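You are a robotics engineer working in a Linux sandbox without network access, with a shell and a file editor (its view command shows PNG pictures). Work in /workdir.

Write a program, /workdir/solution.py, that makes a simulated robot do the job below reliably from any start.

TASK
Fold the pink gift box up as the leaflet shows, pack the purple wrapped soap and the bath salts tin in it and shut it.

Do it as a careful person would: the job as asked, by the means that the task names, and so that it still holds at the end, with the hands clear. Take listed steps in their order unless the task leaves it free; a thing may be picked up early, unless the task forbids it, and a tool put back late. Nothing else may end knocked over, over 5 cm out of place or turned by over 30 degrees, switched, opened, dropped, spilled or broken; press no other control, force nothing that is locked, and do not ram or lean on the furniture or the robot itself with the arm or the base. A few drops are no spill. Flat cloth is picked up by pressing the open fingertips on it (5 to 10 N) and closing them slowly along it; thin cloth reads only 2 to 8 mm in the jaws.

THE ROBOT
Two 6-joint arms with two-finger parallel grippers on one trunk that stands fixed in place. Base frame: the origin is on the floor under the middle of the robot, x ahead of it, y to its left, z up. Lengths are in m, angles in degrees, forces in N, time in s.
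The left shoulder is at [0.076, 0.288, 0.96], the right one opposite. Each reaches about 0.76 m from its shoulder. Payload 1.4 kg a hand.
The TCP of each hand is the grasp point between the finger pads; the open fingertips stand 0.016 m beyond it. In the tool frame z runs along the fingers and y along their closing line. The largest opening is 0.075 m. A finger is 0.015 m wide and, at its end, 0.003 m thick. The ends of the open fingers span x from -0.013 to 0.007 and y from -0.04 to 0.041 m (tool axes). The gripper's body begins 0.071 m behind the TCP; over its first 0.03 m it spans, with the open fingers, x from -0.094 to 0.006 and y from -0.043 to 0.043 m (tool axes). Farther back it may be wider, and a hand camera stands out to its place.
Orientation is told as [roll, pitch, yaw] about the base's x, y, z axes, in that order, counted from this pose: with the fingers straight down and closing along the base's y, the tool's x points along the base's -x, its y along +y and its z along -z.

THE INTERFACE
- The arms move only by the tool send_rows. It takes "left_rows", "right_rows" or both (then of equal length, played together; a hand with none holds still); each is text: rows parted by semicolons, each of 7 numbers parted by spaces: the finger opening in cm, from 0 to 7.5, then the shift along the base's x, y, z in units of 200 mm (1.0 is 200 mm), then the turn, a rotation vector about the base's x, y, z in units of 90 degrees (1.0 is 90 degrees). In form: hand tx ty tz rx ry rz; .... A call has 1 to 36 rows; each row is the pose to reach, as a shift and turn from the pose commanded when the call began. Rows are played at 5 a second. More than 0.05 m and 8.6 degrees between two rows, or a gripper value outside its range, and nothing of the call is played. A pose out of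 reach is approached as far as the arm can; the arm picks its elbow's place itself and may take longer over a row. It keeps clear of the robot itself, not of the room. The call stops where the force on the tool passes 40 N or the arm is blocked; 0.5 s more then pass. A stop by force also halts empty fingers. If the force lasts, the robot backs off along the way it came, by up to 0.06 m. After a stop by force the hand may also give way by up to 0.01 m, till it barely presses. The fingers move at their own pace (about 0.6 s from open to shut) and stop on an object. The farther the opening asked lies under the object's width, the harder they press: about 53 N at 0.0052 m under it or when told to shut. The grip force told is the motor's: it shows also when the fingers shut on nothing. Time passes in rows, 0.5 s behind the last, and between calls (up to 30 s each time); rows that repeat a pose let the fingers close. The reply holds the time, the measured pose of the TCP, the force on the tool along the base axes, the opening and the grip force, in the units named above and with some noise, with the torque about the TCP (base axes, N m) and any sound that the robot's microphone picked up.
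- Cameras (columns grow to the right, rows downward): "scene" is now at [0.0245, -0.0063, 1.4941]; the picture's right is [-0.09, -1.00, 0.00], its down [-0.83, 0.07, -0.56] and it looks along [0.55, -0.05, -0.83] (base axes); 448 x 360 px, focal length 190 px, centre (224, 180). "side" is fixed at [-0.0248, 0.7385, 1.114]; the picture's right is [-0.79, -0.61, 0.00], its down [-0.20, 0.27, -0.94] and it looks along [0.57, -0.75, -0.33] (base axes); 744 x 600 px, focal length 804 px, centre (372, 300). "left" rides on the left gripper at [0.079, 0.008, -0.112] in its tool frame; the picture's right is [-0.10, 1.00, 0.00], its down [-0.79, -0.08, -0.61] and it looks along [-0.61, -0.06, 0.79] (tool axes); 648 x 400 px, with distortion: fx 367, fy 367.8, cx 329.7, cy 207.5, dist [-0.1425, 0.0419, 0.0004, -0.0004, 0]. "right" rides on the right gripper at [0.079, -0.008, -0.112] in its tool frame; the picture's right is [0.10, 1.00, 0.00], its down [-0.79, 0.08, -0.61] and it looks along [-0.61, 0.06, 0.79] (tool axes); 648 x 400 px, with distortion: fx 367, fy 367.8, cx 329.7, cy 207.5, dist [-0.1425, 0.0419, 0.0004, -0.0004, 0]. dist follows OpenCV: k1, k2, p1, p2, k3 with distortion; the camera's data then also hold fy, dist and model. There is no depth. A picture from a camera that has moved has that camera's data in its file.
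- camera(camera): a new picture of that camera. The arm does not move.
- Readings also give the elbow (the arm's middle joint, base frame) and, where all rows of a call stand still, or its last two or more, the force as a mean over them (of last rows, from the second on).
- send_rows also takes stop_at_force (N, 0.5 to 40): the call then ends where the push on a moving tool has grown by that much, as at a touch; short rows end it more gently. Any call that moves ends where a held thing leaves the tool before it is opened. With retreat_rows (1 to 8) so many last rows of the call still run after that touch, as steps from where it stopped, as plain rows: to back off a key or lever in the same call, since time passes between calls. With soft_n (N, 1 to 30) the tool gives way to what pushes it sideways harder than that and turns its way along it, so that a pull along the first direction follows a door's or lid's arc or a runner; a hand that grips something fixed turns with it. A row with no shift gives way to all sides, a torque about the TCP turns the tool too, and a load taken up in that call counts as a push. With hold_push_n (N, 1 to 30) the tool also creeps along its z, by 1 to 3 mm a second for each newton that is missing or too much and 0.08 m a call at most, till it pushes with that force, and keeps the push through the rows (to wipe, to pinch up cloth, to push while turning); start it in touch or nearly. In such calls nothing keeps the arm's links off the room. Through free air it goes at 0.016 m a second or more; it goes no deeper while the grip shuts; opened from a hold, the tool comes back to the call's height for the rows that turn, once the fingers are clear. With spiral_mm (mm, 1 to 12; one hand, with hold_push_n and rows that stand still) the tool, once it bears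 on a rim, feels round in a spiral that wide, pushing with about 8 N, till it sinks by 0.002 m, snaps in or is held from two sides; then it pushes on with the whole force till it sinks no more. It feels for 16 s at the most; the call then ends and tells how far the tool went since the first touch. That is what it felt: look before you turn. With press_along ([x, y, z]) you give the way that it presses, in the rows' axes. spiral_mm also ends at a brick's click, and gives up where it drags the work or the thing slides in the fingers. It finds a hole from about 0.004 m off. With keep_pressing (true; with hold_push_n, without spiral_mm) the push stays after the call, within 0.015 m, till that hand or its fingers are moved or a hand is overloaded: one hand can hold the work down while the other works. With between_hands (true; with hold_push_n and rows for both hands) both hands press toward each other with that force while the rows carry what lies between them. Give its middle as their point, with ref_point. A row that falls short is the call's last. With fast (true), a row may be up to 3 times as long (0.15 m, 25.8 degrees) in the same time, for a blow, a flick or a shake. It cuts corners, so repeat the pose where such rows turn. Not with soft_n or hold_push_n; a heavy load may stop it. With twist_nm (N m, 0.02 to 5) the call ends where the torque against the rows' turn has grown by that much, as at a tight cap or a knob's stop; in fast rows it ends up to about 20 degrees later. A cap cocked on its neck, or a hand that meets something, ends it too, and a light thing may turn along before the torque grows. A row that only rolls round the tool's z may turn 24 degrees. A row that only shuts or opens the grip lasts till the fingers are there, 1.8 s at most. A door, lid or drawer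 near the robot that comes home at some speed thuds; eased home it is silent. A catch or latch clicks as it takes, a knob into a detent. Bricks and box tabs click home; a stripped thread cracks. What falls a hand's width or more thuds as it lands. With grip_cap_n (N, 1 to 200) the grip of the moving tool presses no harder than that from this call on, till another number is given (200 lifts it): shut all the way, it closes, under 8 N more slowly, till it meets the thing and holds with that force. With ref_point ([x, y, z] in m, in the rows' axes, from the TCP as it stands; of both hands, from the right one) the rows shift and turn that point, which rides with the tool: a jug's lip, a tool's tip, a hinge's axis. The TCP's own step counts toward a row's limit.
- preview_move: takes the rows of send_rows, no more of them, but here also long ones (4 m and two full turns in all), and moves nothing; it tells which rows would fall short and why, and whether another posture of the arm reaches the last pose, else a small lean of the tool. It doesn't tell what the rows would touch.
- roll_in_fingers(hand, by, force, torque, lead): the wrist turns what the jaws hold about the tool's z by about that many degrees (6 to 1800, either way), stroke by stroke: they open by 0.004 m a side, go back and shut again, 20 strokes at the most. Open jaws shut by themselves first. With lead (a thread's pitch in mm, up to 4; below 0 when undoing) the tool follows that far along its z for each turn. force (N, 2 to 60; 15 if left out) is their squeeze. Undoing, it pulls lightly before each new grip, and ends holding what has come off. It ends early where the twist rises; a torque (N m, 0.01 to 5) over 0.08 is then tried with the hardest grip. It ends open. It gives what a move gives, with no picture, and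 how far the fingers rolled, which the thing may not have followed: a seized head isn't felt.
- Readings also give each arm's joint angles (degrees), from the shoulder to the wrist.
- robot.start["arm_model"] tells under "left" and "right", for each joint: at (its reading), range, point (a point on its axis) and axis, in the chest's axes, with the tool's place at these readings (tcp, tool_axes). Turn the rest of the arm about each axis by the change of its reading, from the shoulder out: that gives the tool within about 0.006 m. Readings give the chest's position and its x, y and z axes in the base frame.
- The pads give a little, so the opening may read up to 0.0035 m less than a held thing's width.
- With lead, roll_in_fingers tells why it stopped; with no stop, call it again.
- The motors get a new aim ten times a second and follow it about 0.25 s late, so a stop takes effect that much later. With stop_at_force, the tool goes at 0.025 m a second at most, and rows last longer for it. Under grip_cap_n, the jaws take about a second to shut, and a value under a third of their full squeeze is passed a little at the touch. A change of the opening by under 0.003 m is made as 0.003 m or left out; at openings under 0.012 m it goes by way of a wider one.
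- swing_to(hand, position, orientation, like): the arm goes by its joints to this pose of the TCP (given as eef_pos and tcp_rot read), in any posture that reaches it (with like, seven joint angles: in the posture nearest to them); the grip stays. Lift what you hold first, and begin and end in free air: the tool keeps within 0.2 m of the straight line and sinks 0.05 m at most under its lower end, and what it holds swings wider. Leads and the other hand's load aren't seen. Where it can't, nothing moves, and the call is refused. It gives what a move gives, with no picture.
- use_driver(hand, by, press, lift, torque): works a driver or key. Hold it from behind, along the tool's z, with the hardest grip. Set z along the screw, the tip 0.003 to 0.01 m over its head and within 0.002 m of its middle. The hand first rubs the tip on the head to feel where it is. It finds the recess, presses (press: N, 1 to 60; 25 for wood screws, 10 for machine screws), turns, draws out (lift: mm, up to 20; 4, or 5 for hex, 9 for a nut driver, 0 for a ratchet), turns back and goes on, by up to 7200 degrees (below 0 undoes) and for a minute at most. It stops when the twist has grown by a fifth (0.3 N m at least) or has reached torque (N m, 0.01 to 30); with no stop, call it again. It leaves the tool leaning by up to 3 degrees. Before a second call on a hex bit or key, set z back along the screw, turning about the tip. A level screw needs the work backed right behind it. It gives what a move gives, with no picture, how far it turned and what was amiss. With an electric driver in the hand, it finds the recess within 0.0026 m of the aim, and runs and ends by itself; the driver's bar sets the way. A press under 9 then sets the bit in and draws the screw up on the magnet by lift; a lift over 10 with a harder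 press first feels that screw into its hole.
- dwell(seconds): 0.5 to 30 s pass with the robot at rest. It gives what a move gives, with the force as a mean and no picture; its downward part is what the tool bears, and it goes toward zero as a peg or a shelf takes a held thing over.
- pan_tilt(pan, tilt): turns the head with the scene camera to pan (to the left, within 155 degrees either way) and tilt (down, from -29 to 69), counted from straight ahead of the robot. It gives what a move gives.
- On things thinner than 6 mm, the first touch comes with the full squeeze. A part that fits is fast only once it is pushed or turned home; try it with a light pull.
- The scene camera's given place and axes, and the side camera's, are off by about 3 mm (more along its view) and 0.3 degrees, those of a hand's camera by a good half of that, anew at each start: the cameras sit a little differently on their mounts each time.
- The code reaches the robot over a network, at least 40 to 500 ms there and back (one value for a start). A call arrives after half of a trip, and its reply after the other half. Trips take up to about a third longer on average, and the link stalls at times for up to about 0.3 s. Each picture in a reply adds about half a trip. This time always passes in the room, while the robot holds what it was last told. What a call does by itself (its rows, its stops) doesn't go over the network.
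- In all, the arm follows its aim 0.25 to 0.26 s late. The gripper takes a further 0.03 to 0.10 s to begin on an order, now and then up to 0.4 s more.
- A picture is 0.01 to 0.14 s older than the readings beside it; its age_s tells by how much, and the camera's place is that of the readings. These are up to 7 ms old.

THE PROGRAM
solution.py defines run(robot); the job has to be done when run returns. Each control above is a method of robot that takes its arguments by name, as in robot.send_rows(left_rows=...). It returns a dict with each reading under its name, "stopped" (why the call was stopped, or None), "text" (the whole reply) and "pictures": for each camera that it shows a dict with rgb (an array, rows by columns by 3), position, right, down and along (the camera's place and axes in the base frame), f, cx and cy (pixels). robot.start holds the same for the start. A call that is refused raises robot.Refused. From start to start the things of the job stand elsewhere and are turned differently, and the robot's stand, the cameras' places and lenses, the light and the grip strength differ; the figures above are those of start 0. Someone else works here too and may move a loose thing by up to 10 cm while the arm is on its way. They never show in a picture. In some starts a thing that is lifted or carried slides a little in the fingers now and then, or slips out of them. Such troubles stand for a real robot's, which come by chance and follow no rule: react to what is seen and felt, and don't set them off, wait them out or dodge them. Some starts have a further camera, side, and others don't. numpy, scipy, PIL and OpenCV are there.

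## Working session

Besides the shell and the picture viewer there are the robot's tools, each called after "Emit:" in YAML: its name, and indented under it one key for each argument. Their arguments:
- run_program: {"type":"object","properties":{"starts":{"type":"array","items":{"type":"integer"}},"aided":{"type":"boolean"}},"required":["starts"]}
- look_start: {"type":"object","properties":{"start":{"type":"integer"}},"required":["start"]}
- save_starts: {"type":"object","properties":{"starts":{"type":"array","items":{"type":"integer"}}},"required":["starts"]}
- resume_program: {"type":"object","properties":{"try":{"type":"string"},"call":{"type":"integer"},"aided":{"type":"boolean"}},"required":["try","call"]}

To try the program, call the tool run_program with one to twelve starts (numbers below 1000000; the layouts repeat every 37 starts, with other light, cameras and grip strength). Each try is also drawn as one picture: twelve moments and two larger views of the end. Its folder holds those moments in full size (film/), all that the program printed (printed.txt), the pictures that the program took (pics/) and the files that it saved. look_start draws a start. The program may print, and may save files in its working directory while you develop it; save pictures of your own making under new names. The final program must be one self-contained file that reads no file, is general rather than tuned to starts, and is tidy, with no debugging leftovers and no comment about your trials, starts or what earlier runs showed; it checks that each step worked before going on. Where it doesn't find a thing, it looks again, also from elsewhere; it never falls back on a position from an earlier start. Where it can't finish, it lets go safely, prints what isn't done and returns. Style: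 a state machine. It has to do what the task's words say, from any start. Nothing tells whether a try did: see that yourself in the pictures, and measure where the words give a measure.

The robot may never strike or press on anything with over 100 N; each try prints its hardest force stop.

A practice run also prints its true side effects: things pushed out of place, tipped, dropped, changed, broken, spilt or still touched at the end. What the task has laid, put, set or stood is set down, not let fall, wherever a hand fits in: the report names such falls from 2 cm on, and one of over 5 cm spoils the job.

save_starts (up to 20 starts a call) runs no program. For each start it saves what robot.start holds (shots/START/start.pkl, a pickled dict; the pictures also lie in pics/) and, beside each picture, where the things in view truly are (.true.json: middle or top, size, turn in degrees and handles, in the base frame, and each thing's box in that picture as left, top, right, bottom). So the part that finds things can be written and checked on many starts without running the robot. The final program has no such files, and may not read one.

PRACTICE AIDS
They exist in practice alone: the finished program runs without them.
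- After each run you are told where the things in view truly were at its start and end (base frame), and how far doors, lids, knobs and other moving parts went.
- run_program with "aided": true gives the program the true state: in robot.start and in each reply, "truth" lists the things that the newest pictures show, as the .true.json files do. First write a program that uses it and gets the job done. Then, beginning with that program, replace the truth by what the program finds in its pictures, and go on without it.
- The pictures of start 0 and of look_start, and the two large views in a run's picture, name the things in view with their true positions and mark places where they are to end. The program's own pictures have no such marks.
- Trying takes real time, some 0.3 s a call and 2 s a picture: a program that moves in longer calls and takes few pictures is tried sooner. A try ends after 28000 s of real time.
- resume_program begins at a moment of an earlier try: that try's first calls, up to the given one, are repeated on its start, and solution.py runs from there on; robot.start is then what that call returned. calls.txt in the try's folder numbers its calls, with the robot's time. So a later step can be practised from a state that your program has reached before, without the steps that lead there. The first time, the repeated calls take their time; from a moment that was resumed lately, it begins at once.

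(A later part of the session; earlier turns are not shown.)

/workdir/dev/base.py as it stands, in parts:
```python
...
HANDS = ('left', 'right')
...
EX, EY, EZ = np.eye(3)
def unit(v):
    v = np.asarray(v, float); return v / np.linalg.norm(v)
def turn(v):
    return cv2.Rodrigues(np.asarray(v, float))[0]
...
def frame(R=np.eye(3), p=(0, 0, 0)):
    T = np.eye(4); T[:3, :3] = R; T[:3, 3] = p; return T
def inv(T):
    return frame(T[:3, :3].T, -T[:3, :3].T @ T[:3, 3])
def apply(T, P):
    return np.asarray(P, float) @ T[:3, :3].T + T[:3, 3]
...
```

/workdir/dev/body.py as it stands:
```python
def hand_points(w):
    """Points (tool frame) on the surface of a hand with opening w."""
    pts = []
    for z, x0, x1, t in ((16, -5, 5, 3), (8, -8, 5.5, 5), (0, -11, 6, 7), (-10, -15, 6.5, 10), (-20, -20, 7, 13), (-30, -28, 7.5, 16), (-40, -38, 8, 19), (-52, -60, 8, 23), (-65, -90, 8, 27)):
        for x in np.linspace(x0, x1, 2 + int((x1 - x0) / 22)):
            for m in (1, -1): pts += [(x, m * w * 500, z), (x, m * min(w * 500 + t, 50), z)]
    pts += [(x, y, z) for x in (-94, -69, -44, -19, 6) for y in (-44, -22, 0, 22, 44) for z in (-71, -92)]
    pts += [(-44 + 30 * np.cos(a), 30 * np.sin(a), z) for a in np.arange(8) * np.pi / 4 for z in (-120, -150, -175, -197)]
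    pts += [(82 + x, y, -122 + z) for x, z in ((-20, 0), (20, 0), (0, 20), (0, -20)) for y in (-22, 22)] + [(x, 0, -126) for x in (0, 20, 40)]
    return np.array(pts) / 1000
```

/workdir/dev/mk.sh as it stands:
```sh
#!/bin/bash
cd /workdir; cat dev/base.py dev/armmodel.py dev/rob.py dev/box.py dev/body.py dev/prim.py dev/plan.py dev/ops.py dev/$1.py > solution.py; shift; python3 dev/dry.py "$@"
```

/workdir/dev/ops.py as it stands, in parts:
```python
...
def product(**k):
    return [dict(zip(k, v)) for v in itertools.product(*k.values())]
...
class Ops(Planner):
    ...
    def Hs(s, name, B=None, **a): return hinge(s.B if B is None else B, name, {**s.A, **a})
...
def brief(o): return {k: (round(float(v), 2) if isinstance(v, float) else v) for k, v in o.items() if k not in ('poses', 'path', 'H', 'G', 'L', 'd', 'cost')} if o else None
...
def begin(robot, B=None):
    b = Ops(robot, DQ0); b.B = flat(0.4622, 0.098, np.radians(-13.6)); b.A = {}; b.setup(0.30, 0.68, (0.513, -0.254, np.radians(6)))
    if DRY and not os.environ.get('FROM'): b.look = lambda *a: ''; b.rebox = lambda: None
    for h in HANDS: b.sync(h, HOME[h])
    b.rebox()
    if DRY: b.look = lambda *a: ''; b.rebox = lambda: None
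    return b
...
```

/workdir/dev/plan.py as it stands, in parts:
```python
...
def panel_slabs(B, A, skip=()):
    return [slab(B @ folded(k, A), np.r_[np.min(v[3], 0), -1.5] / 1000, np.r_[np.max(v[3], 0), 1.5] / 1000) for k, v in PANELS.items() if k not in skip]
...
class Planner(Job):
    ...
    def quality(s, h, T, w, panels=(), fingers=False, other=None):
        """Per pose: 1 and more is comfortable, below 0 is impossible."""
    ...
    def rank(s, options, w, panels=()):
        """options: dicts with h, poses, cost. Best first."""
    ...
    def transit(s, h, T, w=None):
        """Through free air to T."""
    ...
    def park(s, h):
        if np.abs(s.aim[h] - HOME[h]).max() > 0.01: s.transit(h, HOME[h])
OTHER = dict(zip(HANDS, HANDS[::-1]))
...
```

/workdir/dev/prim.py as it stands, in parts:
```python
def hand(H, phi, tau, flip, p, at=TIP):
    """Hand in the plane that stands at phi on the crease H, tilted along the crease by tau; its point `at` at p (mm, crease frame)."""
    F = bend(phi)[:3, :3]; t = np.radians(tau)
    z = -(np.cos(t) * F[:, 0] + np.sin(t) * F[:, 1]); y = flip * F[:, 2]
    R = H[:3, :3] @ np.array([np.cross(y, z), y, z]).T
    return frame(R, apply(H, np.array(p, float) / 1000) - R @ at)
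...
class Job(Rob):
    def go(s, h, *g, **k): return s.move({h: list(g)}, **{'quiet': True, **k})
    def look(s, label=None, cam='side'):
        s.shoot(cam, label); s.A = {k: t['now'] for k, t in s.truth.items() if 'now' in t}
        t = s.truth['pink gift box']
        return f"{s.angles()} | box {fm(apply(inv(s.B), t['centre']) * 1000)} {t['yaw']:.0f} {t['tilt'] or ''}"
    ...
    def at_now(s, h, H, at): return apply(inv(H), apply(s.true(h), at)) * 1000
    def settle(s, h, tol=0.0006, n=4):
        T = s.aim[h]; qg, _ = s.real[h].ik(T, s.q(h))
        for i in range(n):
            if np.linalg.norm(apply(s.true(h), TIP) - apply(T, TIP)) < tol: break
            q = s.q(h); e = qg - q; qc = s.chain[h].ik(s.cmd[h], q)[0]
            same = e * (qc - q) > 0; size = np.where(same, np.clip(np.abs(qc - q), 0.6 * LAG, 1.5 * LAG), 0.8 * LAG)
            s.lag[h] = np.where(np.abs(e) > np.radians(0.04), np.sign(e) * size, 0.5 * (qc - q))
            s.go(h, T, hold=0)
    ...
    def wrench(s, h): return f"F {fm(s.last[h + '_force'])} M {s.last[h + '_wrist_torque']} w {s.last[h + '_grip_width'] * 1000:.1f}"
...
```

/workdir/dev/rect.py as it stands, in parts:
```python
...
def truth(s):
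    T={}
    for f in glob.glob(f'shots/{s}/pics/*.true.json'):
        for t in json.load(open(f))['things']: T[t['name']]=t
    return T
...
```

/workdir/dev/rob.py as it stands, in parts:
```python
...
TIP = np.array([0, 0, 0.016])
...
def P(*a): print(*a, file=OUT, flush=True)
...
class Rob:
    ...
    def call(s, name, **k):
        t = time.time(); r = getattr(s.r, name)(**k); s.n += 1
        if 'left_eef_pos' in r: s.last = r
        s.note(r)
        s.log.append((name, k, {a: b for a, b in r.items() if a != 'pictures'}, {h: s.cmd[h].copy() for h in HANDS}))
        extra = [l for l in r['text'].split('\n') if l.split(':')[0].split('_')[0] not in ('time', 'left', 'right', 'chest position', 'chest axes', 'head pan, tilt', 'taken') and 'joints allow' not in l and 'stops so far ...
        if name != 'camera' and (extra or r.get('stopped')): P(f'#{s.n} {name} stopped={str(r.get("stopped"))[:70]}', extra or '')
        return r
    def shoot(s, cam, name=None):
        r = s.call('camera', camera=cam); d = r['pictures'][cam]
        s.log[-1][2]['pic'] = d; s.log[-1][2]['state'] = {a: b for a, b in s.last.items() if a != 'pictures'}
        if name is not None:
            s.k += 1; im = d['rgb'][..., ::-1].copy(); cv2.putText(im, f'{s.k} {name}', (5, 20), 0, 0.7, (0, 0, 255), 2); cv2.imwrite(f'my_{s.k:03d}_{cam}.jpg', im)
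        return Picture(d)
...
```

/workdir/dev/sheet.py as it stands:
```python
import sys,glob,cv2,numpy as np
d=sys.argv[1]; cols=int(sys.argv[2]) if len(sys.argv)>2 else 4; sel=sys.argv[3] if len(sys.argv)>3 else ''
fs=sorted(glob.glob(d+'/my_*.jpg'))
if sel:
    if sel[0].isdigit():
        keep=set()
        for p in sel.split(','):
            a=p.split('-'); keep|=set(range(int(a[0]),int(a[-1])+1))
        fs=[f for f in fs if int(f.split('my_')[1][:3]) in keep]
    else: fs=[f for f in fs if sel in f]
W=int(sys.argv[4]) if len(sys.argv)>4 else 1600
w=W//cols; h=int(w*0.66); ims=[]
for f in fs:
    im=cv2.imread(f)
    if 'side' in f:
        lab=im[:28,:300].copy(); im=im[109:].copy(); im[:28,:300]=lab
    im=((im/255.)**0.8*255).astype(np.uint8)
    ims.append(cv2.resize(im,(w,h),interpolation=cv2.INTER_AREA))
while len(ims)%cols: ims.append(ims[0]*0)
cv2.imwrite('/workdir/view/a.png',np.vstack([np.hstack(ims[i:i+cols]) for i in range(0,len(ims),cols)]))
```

```bash
cd /workdir; R=runs/038_start0; python3 - <<'E'
import pickle
L=pickle.load(open('/workdir/runs/038_start0/log.pkl','rb'))
for i,(n,k,r,c) in enumerate(L):
    if i>42 and n!='camera': print(i+1,n,[l for l in r['text'].split('\n') if not l.startswith(('left','right','chest','head'))], [x for x in r if not x.startswith(('left','right','chest','head'))])
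for n,k,r,c in L[::-1]:
    if 'truth' in r:
        for t in r['truth']: print(t)
        break
E
tail -25 $R/calls.txt | cut -c1-200
```

```text
44 send_rows ['time: 595.6'] ['stopped', 'text', 'time', 'truth']
47 send_rows ['time: 597.1'] ['stopped', 'text', 'time', 'truth']
50 send_rows ['time: 598.8'] ['stopped', 'text', 'time', 'truth']
52 send_rows ['time: 601.5'] ['stopped', 'text', 'time', 'truth']
54 dwell ['time: 604.3'] ['stopped', 'text', 'time', 'truth']
55 send_rows ['time: 605.8'] ['stopped', 'text', 'time', 'truth']
56 send_rows ['time: 607.2'] ['stopped', 'text', 'time', 'truth']
58 send_rows ['time: 609.3'] ['stopped', 'text', 'time', 'truth']
59 send_rows ['time: 610.7'] ['stopped', 'text', 'time', 'truth']
{'name': 'pink gift box', 'centre': [0.453, 0.105, 0.722], 'size': [0.163, 0.143, 0.003], 'yaw': 5.0, 'tilt': 0, 'foot_top_z': [0.72, 0.723]}
{'name': 'pink gift box inside', 'top': [0.453, 0.107, 0.723], 'size': [0.136, 0.106], 'yaw': 5.0}
{'name': 'bath salts tin', 'centre': [0.47, -0.258, 0.734], 'size': [0.056, 0.056, 0.021], 'yaw': -84.0, 'tilt': 0, 'foot_top_z': [0.724, 0.745]}
{'name': 'pink gift box right side', 'centre': [0.535, 0.113, 0.747], 'moves': 'turns', 'axis': [0.09, -1.0, 0.0], 'pivot': [0.534, 0.113, 0.722], 'now': 89.4, 'shut_open': [90.0, 0.0]}
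{'name': 'pink gift box wall top', 'centre': [0.46, 0.037, 0.774], 'moves': 'turns', 'axis': [-1.0, -0.09, 0.0], 'pivot': [0.46, 0.034, 0.773], 'now': 69.6, 'shut_open': [90.0, 0.0]}
{'name': 'pink gift box inner wall', 'centre': [0.459, 0.041, 0.75], 'handles': [[0.459, 0.042, 0.733]], 'moves': 'turns', 'axis': [-1.0, -0.09, 0.0], 'pivot': [0.459, 0.04, 0.775], 'now': 108.7, 'shut_open': [90.0, 0.0]}
{'name': 'pink gift box left side', 'centre': [0.371, 0.098, 0.747], 'moves': 'turns', 'axis': [-0.09, 1.0, 0.0], 'pivot': [0.372, 0.098, 0.722], 'now': 88.3, 'shut_open': [90.0, 0.0]}
{'name': 'pink gift box front wall', 'centre': [0.46, 0.034, 0.747], 'moves': 'turns', 'axis': [-1.0, -0.09, 0.0], 'pivot': [0.46, 0.034, 0.721], 'now': 89.8, 'shut_open': [90.0, 0.0]}
{'name': 'pink gift box right back ear', 'centre': [0.501, 0.188, 0.747], 'handles': [[0.479, 0.193, 0.743]], 'moves': 'turns', 'axis': [0.01, 0.0, 1.0], 'pivot': [0.528, 0.181, 0.748], 'now': 71.1, 'shut_open': [90.0, 0.0]}
{'name': 'pink gift box right front ear', 'centre': [0.512, 0.042, 0.747], 'handles': [[0.489, 0.04, 0.743]], 'moves': 'turns', 'axis': [-0.01, 0.0, -1.0], 'pivot': [0.541, 0.045, 0.748], 'now': 89.6, 'shut_open': [90.0, 0.0]}
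{'name': 'pink gift box back wall', 'centre': [0.444, 0.202, 0.722], 'moves': 'turns', 'axis': [1.0, 0.09, 0.0], 'pivot': [0.447, 0.177, 0.722], 'now': 0.0, 'shut_open': [90.0, 0.0]}
{'name': 'pink gift box left back ear', 'centre': [0.393, 0.173, 0.748], 'handles': [[0.414, 0.179, 0.738]], 'moves': 'turns', 'axis': [0.03, 0.0, -1.0], 'pivot': [0.365, 0.166, 0.748], 'now': 80.2, 'shut_open': [90.0, 0.0]}
{'name': 'pink gift box right lid wing', 'centre': [0.531, 0.306, 0.722], 'handles': [[0.546, 0.319, 0.722]], 'moves': 'turns', 'axis': [0.09, -1.0, 0.0], 'pivot': [0.512, 0.301, 0.722], 'now': 0.3, 'shut_open': [90.0, 0.0]}
{'name': 'pink gift box lid', 'centre': [0.436, 0.294, 0.722], 'moves': 'turns', 'axis': [1.0, 0.09, 0.0], 'pivot': [0.442, 0.227, 0.722], 'now': -0.0, 'shut_open': [90.0, 0.0]}
{'name': 'gift box leaflet', 'centre': [0.763, 0.05, 0.853], 'size': [0.42, 0.193, 0.265], 'yaw': -88.0, 'tilt': 0, 'foot_top_z': [0.72, 0.985]}
{'name': 'pink gift box left lid wing', 'centre': [0.339, 0.288, 0.722], 'handles': [[0.323, 0.298, 0.722]], 'moves': 'turns', 'axis': [-0.09, 1.0, 0.0], 'pivot': [0.359, 0.287, 0.722], 'now': 0.0, 'shut_open': [90.0, 0.0]}
290 591.5 s camera
291 592.6 s send_rows
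292 592.8 s camera
293 593.0 s camera
294 594.3 s send_rows
295 594.5 s camera
296 595.6 s send_rows
297 595.7 s camera
298 596.0 s camera
299 597.1 s send_rows
300 597.2 s camera
301 597.4 s camera
302 598.8 s send_rows
303 599.0 s camera
304 601.5 s send_rows
305 601.6 s camera
306 604.3 s dwell
307 605.8 s send_rows
308 607.2 s send_rows
309 607.4 s camera
310 609.3 s send_rows
311 610.7 s send_rows
312 610.9 s camera
313 611.1 s camera
314 611.3 s camera
```

View /workdir/view/a.png

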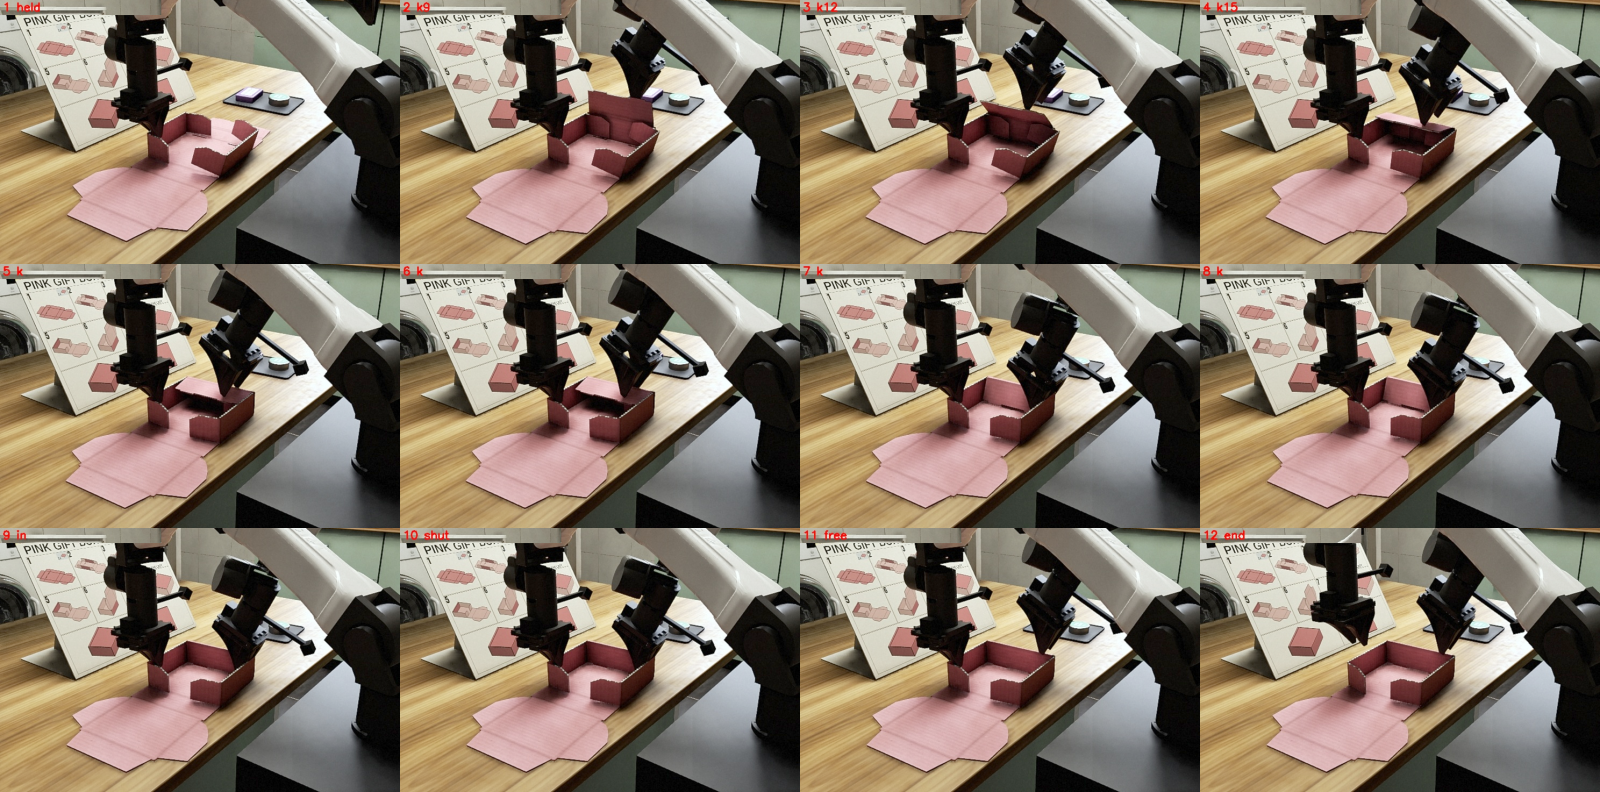

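```bash
cd /workdir; cat > dev/e26.py <<'E'
def work(robot):
    b = begin(robot); H = b.Hs('front wall')
    opts = product(h=HANDS, flip=(1, -1), tau=(-30, -15, 0, 15, 30), y=(-20, 0, 20))
    for o in opts:
        p = lambda z: hand(H, 90, o['tau'], o['flip'], (-5, o['y'], z)); o.update(poses=[p(90), p(60), p(54)], cost=abs(o['tau']) / 100 + abs(o['y']) / 300)
    o = b.rank(opts, 0.0)[0]; P(brief(o)); h = o['h']
    b.transit(h, o['poses'][0], 0.0); b.go(h, o['poses'][1], hold=1); b.settle(h); b.go(h, o['poses'][2], step=0.003)
    for f in (5, 10, 15, 20, 26):
        b.go(h, dict(push=-f * EZ), hold=2); P(f, b.at_now(h, H, TIP).round(1), b.look(str(f)), b.wrench(h))
    b.go(h, dict(push=0 * EZ), o['poses'][0]); P(b.look('free')); b.park(h); b.call('dwell', seconds=10); P(b.look('end'))
E
FROM=038_start0:314 dev/mk.sh e26 -q 2>&1 | tail -1
```

```text
rows 96
```

Emit:
resume_program:
  try: "038_start0"
  call: 314
  aided: true

```text
start 0: the program ran to its end; ended at 656 s after 26 calls; force stops 0; side effects: none; picture: runs/039_start0/film.png
truly, at the start (base frame, m): pink gift box middle [0.462, 0.098, 0.721], turned -14.0 degrees; purple wrapped soap middle [0.556, -0.25, 0.734], turned -80.0 degrees; pink gift box inside top [0.463, 0.1, 0.723], turned -14.0 degrees; bath salts tin middle [0.47, -0.258, 0.734], turned -84.0 degrees; pink gift box left side middle [0.358, 0.124, 0.721], turned to -0.0 degrees (shut 90.0, open 0.0); pink gift box left front ear middle [0.335, 0.029, 0.721], turned to -0.0 degrees (shut 90.0, open 0.0); pink gift box front wall middle [0.439, 0.004, 0.721], turned to -0.0 degrees (shut 90.0, open 0.0); pink gift box left back ear middle [0.381, 0.218, 0.721], turned to 0.0 degrees (shut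 90.0, open 0.0); pink gift box wall top middle [0.432, -0.024, 0.721], turned to -0.0 degrees (shut 90.0, open 0.0); pink gift box inner wall middle [0.426, -0.052, 0.721], turned to -0.0 degrees (shut 90.0, open 0.0); pink gift box back wall middle [0.485, 0.193, 0.721], turned to -0.0 degrees (shut 90.0, open 0.0); pink gift box right side middle [0.566, 0.073, 0.721], turned to -0.0 degrees (shut 90.0, open 0.0); pink gift box right front ear middle [0.543, -0.021, 0.721], turned to -0.0 degrees (shut 90.0, open 0.0); pink gift box left lid wing middle [0.414, 0.308, 0.721], turned to 0.0 degrees (shut 90.0, open 0.0); pink gift box lid middle [0.507, 0.282, 0.721], turned to 0.0 degrees (shut 90.0, open 0.0); pink gift box right back ear middle [0.589, 0.167, 0.721], turned to 0.0 degrees (shut 90.0, open 0.0)
truly, at the end (base frame, m): pink gift box middle [0.453, 0.105, 0.722], turned 5.0 degrees; purple wrapped soap middle [0.556, -0.25, 0.734], turned -80.0 degrees; pink gift box inside top [0.453, 0.107, 0.723], turned 5.0 degrees; bath salts tin middle [0.47, -0.258, 0.734], turned -84.0 degrees; pink gift box lid flap middle [0.427, 0.381, 0.722], turned to 0.1 degrees (shut 90.0, open 0.0); pink gift box left lid wing middle [0.339, 0.288, 0.722], turned to 0.0 degrees (shut 90.0, open 0.0); pink gift box lid middle [0.436, 0.294, 0.721], turned to -0.0 degrees (shut 90.0, open 0.0); pink gift box left back ear middle [0.388, 0.173, 0.752], turned to 80.2 degrees (shut 90.0, open 0.0); pink gift box right lid wing middle [0.531, 0.306, 0.722], turned to 0.3 degrees (shut 90.0, open 0.0); pink gift box back wall middle [0.444, 0.202, 0.722], turned to 0.0 degrees (shut 90.0, open 0.0); black soap tray middle [0.513, -0.254, 0.724], turned -84.0 degrees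; pink gift box right back ear middle [0.507, 0.188, 0.752], turned to 71.1 degrees (shut 90.0, open 0.0); pink gift box left side middle [0.367, 0.097, 0.747], turned to 78.4 degrees (shut 90.0, open 0.0); pink gift box right side middle [0.54, 0.114, 0.747], turned to 77.1 degrees (shut 90.0, open 0.0)
truly, parts that move: pink gift box left side turns from 90 (shut) to 0 (open) degrees: -0 at the start, -0 to 91.6 on the way, 78.4 at the end; pink gift box left front ear turns from 90 (shut) to 0 (open) degrees: -0 at the start, -0 to 109.9 on the way, 86.1 at the end; pink gift box front wall turns from 90 (shut) to 0 (open) degrees: -0 at the start, -0.5 to 90.6 on the way, 51.2 at the end; pink gift box left back ear turns from 90 (shut) to 0 (open) degrees: 0 at the start, 0 to 80.2 on the way, 80.2 at the end; pink gift box wall top turns from 90 (shut) to 0 (open) degrees: -0 at the start, -0 to 87.5 on the way, 46.4 at the end; pink gift box inner wall turns from 90 (shut) to 0 (open) degrees: -0 at the start, -0 to 109.2 on the way, 60.9 at the end; pink gift box back wall turns from 90 (shut) to 0 (open) degrees: -0 at the start, -0.6 to 9.4 on the way, 0 at the end; pink gift box right side turns from 90 (shut) to 0 (open) degrees: -0 at the start, -0 to 89.8 on the way, 77.1 at the end
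```

```bash
cd /workdir; R=$(ls -d runs/* | tail -1); echo $R; cat $R/out.txt | tail -n +3; python3 dev/sheet.py $R 4
```

```text
runs/039_start0
box [0.4532 0.1053 5.2532] fw=90 iw=109 lbe=80 lfe=90 ls=88 rbe=71 rfe=90 rs=89 wt=70
{'h': 'left', 'flip': 1, 'tau': 0, 'y': 0, 'room': 1.9, 'score': 1.1}
5 [-4.6 -1.8 52.8] fw=90 iw=109 lbe=80 lfe=90 ls=88 rbe=71 rfe=90 rs=89 wt=70 | box 0,0,0 5  F -5,2,7 M [-0.03, -0.04, 0.02] w 0.0
10 [-4.6 -1.6 51.9] fw=90 iw=109 lbe=80 lfe=90 ls=88 rbe=71 rfe=90 rs=89 wt=70 | box 0,0,-1 5  F 2,-1,12 M [0.04, 0.03, 0.03] w 0.0
15 [-5.2 -1.4 50.5] fw=90 iw=108 lbe=80 lfe=90 ls=88 rbe=71 rfe=90 rs=89 wt=70 | box 0,0,0 5  F 0,1,17 M [0.08, 0.01, -0.01] w 0.0
20 [-5.  -1.7 49.4] fw=90 iw=108 lbe=80 lfe=90 ls=88 rbe=71 rfe=90 rs=89 wt=70 | box 0,0,-1 5  F 2,-1,21 M [0.08, 0.05, 0.0] w 0.0
26 [-5.6 -2.9 47.1] fw=90 iw=108 lbe=80 lfe=90 ls=88 rbe=71 rfe=90 rs=89 wt=70 | box 0,0,-1 5  F 0,0,26 M [0.09, 0.02, 0.03] w 0.0
fw=51 iw=61 lbe=80 lfe=86 ls=78 rbe=71 rfe=85 rs=77 wt=46 | box 0,0,0 5 
fw=51 iw=61 lbe=80 lfe=86 ls=78 rbe=71 rfe=85 rs=77 wt=46 | box 0,0,0 5 
```

```bash
cd /workdir; cat >> dev/ops.py <<'E'
MOUNT = {h: frame(np.array([[-0.10 * m, 1, 0], [-0.79, -0.08 * m, -0.61], [-0.61, -0.06 * m, 0.79]]).T, (0.079, 0.008 * m, -0.112)) for h, m in zip(HANDS, (1, -1))}
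def peek(b, point, azimuths, elevations, dists, hands=HANDS, label='peek'):
    """Hand camera aimed at a point (box frame, mm), standing toward the azimuth (box frame)."""
    opts = product(h=hands, az=azimuths, el=elevations, dist=dists, roll=range(0, 360, 30), up=(0, 15))
    for o in opts:
        a, e = np.radians([o['az'], o['el']]); z = -b.B[:3, :3] @ [np.cos(a) * np.cos(e), np.sin(a) * np.cos(e), np.sin(e)]; x = unit(np.cross(z, EZ))
        C = frame(np.array([x, np.cross(z, x), z]).T @ turn(EZ * np.radians(o['roll'])) @ turn(-EX * np.radians(o['up'])), apply(b.B, np.array(point) / 1000) - z * o['dist'])
        M = MOUNT[o['h']].copy(); u, _, vt = np.linalg.svd(M[:3, :3]); M[:3, :3] = u @ vt
        o.update(poses=[C @ inv(M)], cost=o['dist'] * 3 + o['el'] / 200)
    for h in hands:
        mine = [o for o in opts if o['h'] == h]
        for o, q in zip(mine, b.quality(h, [o['poses'][0] for o in mine], 0.075, panel_slabs(b.B, b.A), True)): o['score'] = min(q, 1) - o['cost'] - 5 * (q < 0.5)
    o = max(opts, key=lambda o: o['score']); P('peek', brief(o)); b.park(OTHER[o['h']]); b.transit(o['h'], o['poses'][0], 0.075); b.shoot(o['h'], label)
E
cat > dev/e27.py <<'E'
def work(robot):
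    b = begin(robot)
    peek(b, (44, -62, 2), (70, 90, 110), (30, 45, 60), (0.13, 0.16, 0.2))
    peek(b, (-44, -62, 2), (70, 90, 110), (30, 45, 60), (0.13, 0.16, 0.2))
    peek(b, (80, -66, 40), (-10, 0, 10), (20, 35, 50), (0.13, 0.16, 0.2))
    peek(b, (-80, -66, 40), (170, 180, 190), (20, 35, 50), (0.13, 0.16, 0.2))
E
FROM=038_start0:314 dev/mk.sh e27 -q 2>&1 | tail -1
```

```text
rows 137
```

Emit:
resume_program:
  try: "038_start0"
  call: 314
  aided: true

```text
start 0: the program ran to its end; ended at 649 s after 15 calls; force stops 1, the hardest at 40 N; side effects: wj gift roll is still touched; picture: runs/040_start0/film.png
truly, at the start (base frame, m): pink gift box middle [0.462, 0.098, 0.721], turned -14.0 degrees; purple wrapped soap middle [0.556, -0.25, 0.734], turned -80.0 degrees; pink gift box inside top [0.463, 0.1, 0.723], turned -14.0 degrees; bath salts tin middle [0.47, -0.258, 0.734], turned -84.0 degrees; pink gift box left side middle [0.358, 0.124, 0.721], turned to -0.0 degrees (shut 90.0, open 0.0); pink gift box left front ear middle [0.335, 0.029, 0.721], turned to -0.0 degrees (shut 90.0, open 0.0); pink gift box front wall middle [0.439, 0.004, 0.721], turned to -0.0 degrees (shut 90.0, open 0.0); pink gift box left back ear middle [0.381, 0.218, 0.721], turned to 0.0 degrees (shut 90.0, open 0.0); pink gift box wall top middle [0.432, -0.024, 0.721], turned to -0.0 degrees (shut 90.0, open 0.0); pink gift box inner wall middle [0.426, -0.052, 0.721], turned to -0.0 degrees (shut 90.0, open 0.0); pink gift box back wall middle [0.485, 0.193, 0.721], turned to -0.0 degrees (shut 90.0, open 0.0); pink gift box right side middle [0.566, 0.073, 0.721], turned to -0.0 degrees (shut 90.0, open 0.0); pink gift box right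 front ear middle [0.543, -0.021, 0.721], turned to -0.0 degrees (shut 90.0, open 0.0); pink gift box left lid wing middle [0.414, 0.308, 0.721], turned to 0.0 degrees (shut 90.0, open 0.0); pink gift box lid middle [0.507, 0.282, 0.721], turned to 0.0 degrees (shut 90.0, open 0.0); pink gift box right back ear middle [0.589, 0.167, 0.721], turned to 0.0 degrees (shut 90.0, open 0.0)
truly, at the end (base frame, m): pink gift box middle [0.413, 0.111, 0.722], turned 20.0 degrees; purple wrapped soap middle [0.556, -0.25, 0.734], turned -80.0 degrees; bath salts tin middle [0.47, -0.258, 0.734], turned -84.0 degrees; pink gift box left front ear middle [0.383, 0.024, 0.752], turned to 85.2 degrees (shut 90.0, open 0.0); pink gift box inner wall middle [0.444, 0.027, 0.775], turned to 60.6 degrees (shut 90.0, open 0.0); pink gift box wall top middle [0.451, 0.007, 0.758], turned to 46.2 degrees (shut 90.0, open 0.0); pink gift box front wall middle [0.445, 0.025, 0.738], turned to 40.6 degrees (shut 90.0, open 0.0); pink gift box left side middle [0.332, 0.081, 0.747], turned to 78.3 degrees (shut 90.0, open 0.0); pink gift box right front ear middle [0.495, 0.066, 0.755], turned to 85.4 degrees (shut 90.0, open 0.0); pink gift box left back ear middle [0.332, 0.159, 0.752], turned to 80.2 degrees (shut 90.0, open 0.0); pink gift box right side middle [0.497, 0.142, 0.746], turned to 72.2 degrees (shut 90.0, open 0.0); pink gift box right back ear middle [0.446, 0.205, 0.754], turned to 71.1 degrees (shut 90.0, open 0.0); pink gift box back wall middle [0.379, 0.202, 0.722], turned to -0.0 degrees (shut 90.0, open 0.0); pink gift box lid middle [0.347, 0.288, 0.722], turned to 0.0 degrees (shut 90.0, open 0.0); pink gift box left lid wing middle [0.256, 0.258, 0.722], turned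 to 0.0 degrees (shut 90.0, open 0.0); black soap tray middle [0.513, -0.254, 0.724], turned -84.0 degrees
truly, parts that move: pink gift box left side turns from 90 (shut) to 0 (open) degrees: -0 at the start, -0 to 88.3 on the way, 78.3 at the end; pink gift box left front ear turns from 90 (shut) to 0 (open) degrees: -0 at the start, -0 to 89.6 on the way, 85.2 at the end; pink gift box front wall turns from 90 (shut) to 0 (open) degrees: -0 at the start, -0 to 89.8 on the way, 40.6 at the end; pink gift box left back ear turns from 90 (shut) to 0 (open) degrees: 0 at the start, 0 to 80.2 on the way, 80.2 at the end; pink gift box wall top turns from 90 (shut) to 0 (open) degrees: -0 at the start, -0 to 69.6 on the way, 46.2 at the end; pink gift box inner wall turns from 90 (shut) to 0 (open) degrees: -0 at the start, -0 to 108.7 on the way, 60.6 at the end; pink gift box back wall turns from 90 (shut) to 0 (open) degrees: -0 at the start, -0 to -0 on the way, -0 at the end; pink gift box right side turns from 90 (shut) to 0 (open) degrees: -0 at the start, -0 to 89.4 on the way, 72.2 at the end
```

```bash
cd /workdir; R=$(ls -d runs/* | tail -1); echo $R; cat $R/out.txt | tail -n +3; cat dev/sheet.py; python3 dev/sheet.py $R 2
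```

```text
runs/040_start0
box [0.4532 0.1053 5.2532] fw=90 iw=109 lbe=80 lfe=90 ls=88 rbe=71 rs=89 wt=70
peek {'h': 'left', 'az': 90, 'el': 30, 'dist': 0.2, 'roll': 210, 'up': 15, 'score': 0.25}
peek {'h': 'left', 'az': 70, 'el': 30, 'dist': 0.2, 'roll': 150, 'up': 15, 'score': 0.25}
peek {'h': 'left', 'az': 10, 'el': 50, 'dist': 0.16, 'roll': 270, 'up': 0, 'score': -6.65}
UNREACHABLE left 0.035 [ 12.  90.  19.  84.  38. 120.]
#10 send_rows stopped=stopped in row 14 (left hand): the force on the tool passed its limit  
peek {'h': 'left', 'az': 190, 'el': 20, 'dist': 0.13, 'roll': 210, 'up': 15, 'score': 0.51}
#12 |l 87,-95,56 e 2,-2,4 F -7,1,2 w75 | fw=42 iw=61 lbe=80 lfe=85 ls=78 rbe=71 rfe=76 rs=74 wt=46 | -35,-9,0 22 
import sys,glob,cv2,numpy as np
d=sys.argv[1]; cols=int(sys.argv[2]) if len(sys.argv)>2 else 4; sel=sys.argv[3] if len(sys.argv)>3 else ''
fs=sorted(glob.glob(d+'/my_*.jpg'))
if sel:
    if sel[0].isdigit():
        keep=set()
        for p in sel.split(','):
            a=p.split('-'); keep|=set(range(int(a[0]),int(a[-1])+1))
        fs=[f for f in fs if int(f.split('my_')[1][:3]) in keep]
    else: fs=[f for f in fs if sel in f]
W=int(sys.argv[4]) if len(sys.argv)>4 else 1600
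w=W//cols; h=int(w*0.66); ims=[]
for f in fs:
    im=cv2.imread(f)
    if 'side' in f:
        lab=im[:28,:300].copy(); im=im[109:].copy(); im[:28,:300]=lab
    im=((im/255.)**0.8*255).astype(np.uint8)
    ims.append(cv2.resize(im,(w,h),interpolation=cv2.INTER_AREA))
while len(ims)%cols: ims.append(ims[0]*0)
cv2.imwrite('/workdir/view/a.png',np.vstack([np.hstack(ims[i:i+cols]) for i in range(0,len(ims),cols)]))
```

View /workdir/view/a.png

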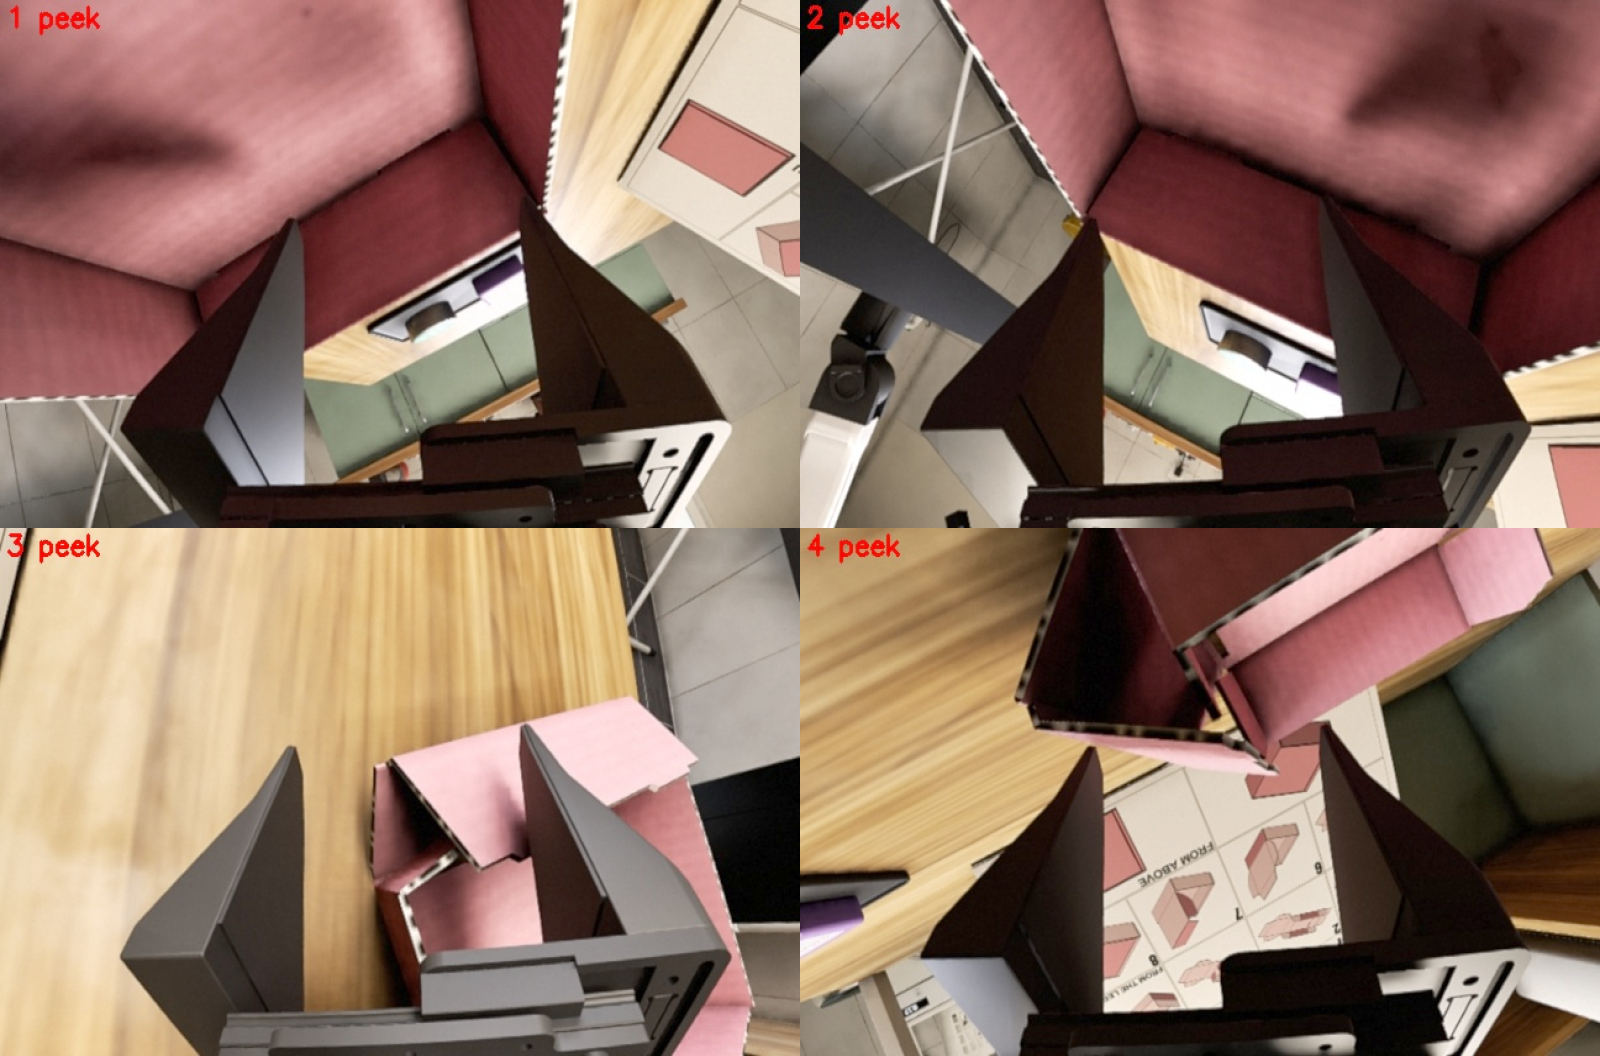

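```bash
cd /workdir; python3 - <<'E'
import pickle,cv2,numpy as np
L=pickle.load(open('/workdir/runs/040_start0/log.pkl','rb'))
ps=[r['pic']['rgb'] for n,k,r,c in L if n=='camera' and k['camera']=='left']
a=ps[0][70:160,270:420]; b=ps[1][80:200,270:470]
f=lambda im:cv2.resize((((im[...,::-1]/255.)**0.45)*255).astype(np.uint8),(1200,720),interpolation=cv2.INTER_CUBIC)
cv2.imwrite('view/a.png',np.vstack([f(a),f(b)]))
E
```

```text
(no output)
```

View /workdir/view/a.png

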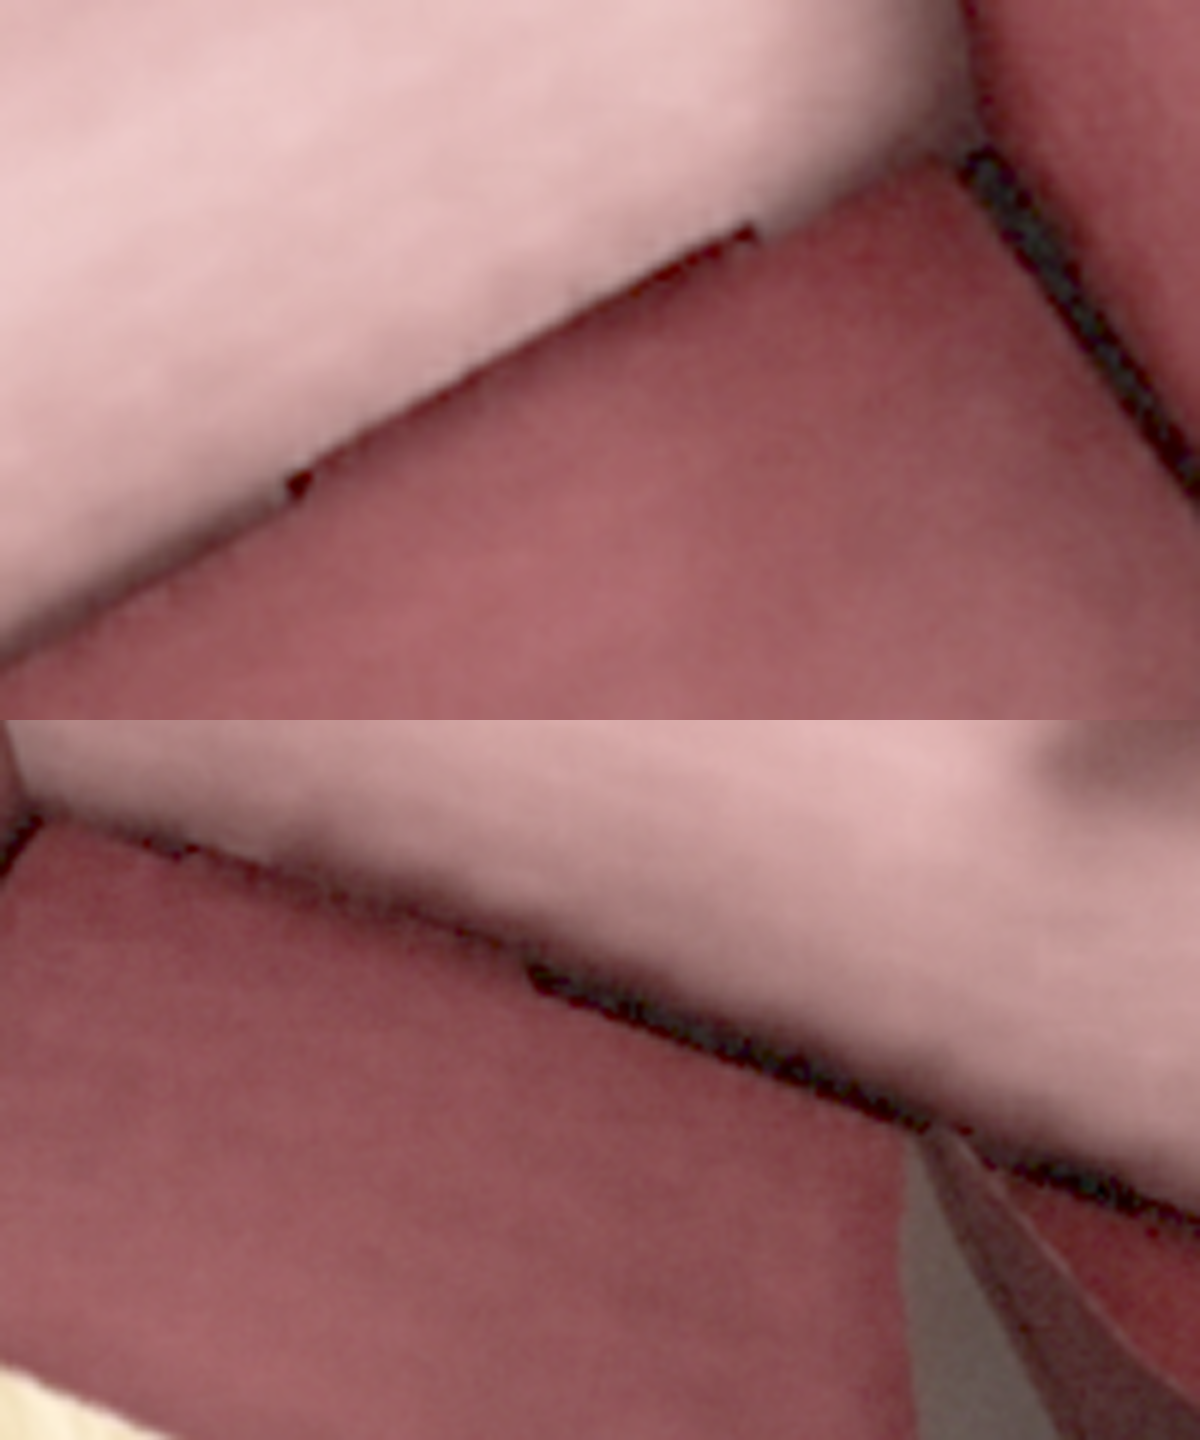

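```bash
cd /workdir; cat > dev/e28.py <<'E'
def fine(b): b.shoot('side'); return ' '.join(f"{k}={b.truth[k]['now']:.1f}" for k in ('front wall', 'wall top', 'inner wall', 'left side', 'right side'))
def work(robot):
    b = begin(robot); H = b.Hs('front wall')
    opts = product(h=HANDS, flip=(1, -1), tau=(-30, -15, 0, 15, 30), y=(-20, 0, 20))
    for o in opts:
        p = lambda z: hand(H, 90, o['tau'], o['flip'], (-4, o['y'], z)); o.update(poses=[p(90), p(60), p(12)], cost=abs(o['tau']) / 100 + abs(o['y']) / 300)
    o = b.rank(opts, 0.03)[0]; P(brief(o)); h = o['h']
    b.transit(h, o['poses'][0], 0.03); b.go(h, o['poses'][1], o['poses'][2], hold=1, step=0.012); b.settle(h)
    for f in (4, 7, 10, 15, 25, 60):
        b.go(h, dict(grip=0.0), hold=10, grip_cap_n=f); P(f, b.at_now(h, H, TIP).round(1), fine(b), b.wrench(h), b.last[h + '_grip_force'])
        b.go(h, dict(push=-10 * EZ), hold=2); P('  down', b.at_now(h, H, TIP).round(1), fine(b), b.wrench(h))
        b.go(h, dict(push=0 * EZ), dict(grip=0.02), hold=3); P('  open', fine(b))
    b.go(h, o['poses'][0]); P(b.look('free'))
E
FROM=038_start0:314 dev/mk.sh e28 -q 2>&1 | tail -1
```

```text
rows 194
```

Emit:
resume_program:
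  try: "038_start0"
  call: 314
  aided: true

```text
start 0: the program ran to its end; ended at 679 s after 48 calls; force stops 0; side effects: none; picture: runs/041_start0/film.png
truly, at the start (base frame, m): pink gift box middle [0.462, 0.098, 0.721], turned -14.0 degrees; purple wrapped soap middle [0.556, -0.25, 0.734], turned -80.0 degrees; pink gift box inside top [0.463, 0.1, 0.723], turned -14.0 degrees; bath salts tin middle [0.47, -0.258, 0.734], turned -84.0 degrees; pink gift box left side middle [0.358, 0.124, 0.721], turned to -0.0 degrees (shut 90.0, open 0.0); pink gift box left front ear middle [0.335, 0.029, 0.721], turned to -0.0 degrees (shut 90.0, open 0.0); pink gift box front wall middle [0.439, 0.004, 0.721], turned to -0.0 degrees (shut 90.0, open 0.0); pink gift box left back ear middle [0.381, 0.218, 0.721], turned to 0.0 degrees (shut 90.0, open 0.0); pink gift box wall top middle [0.432, -0.024, 0.721], turned to -0.0 degrees (shut 90.0, open 0.0); pink gift box inner wall middle [0.426, -0.052, 0.721], turned to -0.0 degrees (shut 90.0, open 0.0); pink gift box back wall middle [0.485, 0.193, 0.721], turned to -0.0 degrees (shut 90.0, open 0.0); pink gift box right side middle [0.566, 0.073, 0.721], turned to -0.0 degrees (shut 90.0, open 0.0); pink gift box right front ear middle [0.543, -0.021, 0.721], turned to -0.0 degrees (shut 90.0, open 0.0); pink gift box left lid wing middle [0.414, 0.308, 0.721], turned to 0.0 degrees (shut 90.0, open 0.0); pink gift box lid middle [0.507, 0.282, 0.721], turned to 0.0 degrees (shut 90.0, open 0.0); pink gift box right back ear middle [0.589, 0.167, 0.721], turned to 0.0 degrees (shut 90.0, open 0.0)
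truly, at the end (base frame, m): pink gift box middle [0.454, 0.108, 0.722], turned 5.0 degrees; purple wrapped soap middle [0.556, -0.25, 0.734], turned -80.0 degrees; pink gift box inside top [0.454, 0.11, 0.723], turned 5.0 degrees; bath salts tin middle [0.47, -0.258, 0.734], turned -84.0 degrees; pink gift box wall top middle [0.46, 0.04, 0.774], turned to 73.5 degrees (shut 90.0, open 0.0); pink gift box inner wall middle [0.46, 0.044, 0.749], turned to 105.3 degrees (shut 90.0, open 0.0); pink gift box front wall middle [0.461, 0.037, 0.747], turned to 89.7 degrees (shut 90.0, open 0.0); pink gift box left side middle [0.372, 0.101, 0.747], turned to 88.5 degrees (shut 90.0, open 0.0); pink gift box right side middle [0.536, 0.116, 0.747], turned to 88.5 degrees (shut 90.0, open 0.0); pink gift box left back ear middle [0.393, 0.176, 0.748], turned to 80.2 degrees (shut 90.0, open 0.0); pink gift box right back ear middle [0.502, 0.191, 0.748], turned to 71.2 degrees (shut 90.0, open 0.0); pink gift box back wall middle [0.445, 0.205, 0.722], turned to -0.1 degrees (shut 90.0, open 0.0); pink gift box lid middle [0.436, 0.297, 0.722], turned to 0.0 degrees (shut 90.0, open 0.0); pink gift box left lid wing middle [0.34, 0.291, 0.722], turned to 0.0 degrees (shut 90.0, open 0.0); pink gift box right lid wing middle [0.532, 0.309, 0.722], turned to 0.3 degrees (shut 90.0, open 0.0); gift box leaflet middle [0.763, 0.05, 0.853], turned -88.0 degrees
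truly, parts that move: pink gift box left side turns from 90 (shut) to 0 (open) degrees: -0 at the start, -0 to 88.5 on the way, 88.5 at the end; pink gift box left front ear turns from 90 (shut) to 0 (open) degrees: -0 at the start, -0 to 89.9 on the way, 89.6 at the end; pink gift box front wall turns from 90 (shut) to 0 (open) degrees: -0 at the start, -0 to 89.9 on the way, 89.7 at the end; pink gift box left back ear turns from 90 (shut) to 0 (open) degrees: 0 at the start, 0 to 80.2 on the way, 80.2 at the end; pink gift box wall top turns from 90 (shut) to 0 (open) degrees: -0 at the start, -0 to 73.9 on the way, 73.5 at the end; pink gift box inner wall turns from 90 (shut) to 0 (open) degrees: -0 at the start, -0 to 108.7 on the way, 105.3 at the end; pink gift box back wall turns from 90 (shut) to 0 (open) degrees: -0 at the start, -0.5 to 0.3 on the way, -0.1 at the end; pink gift box right side turns from 90 (shut) to 0 (open) degrees: -0 at the start, -0 to 89.4 on the way, 88.5 at the end
```

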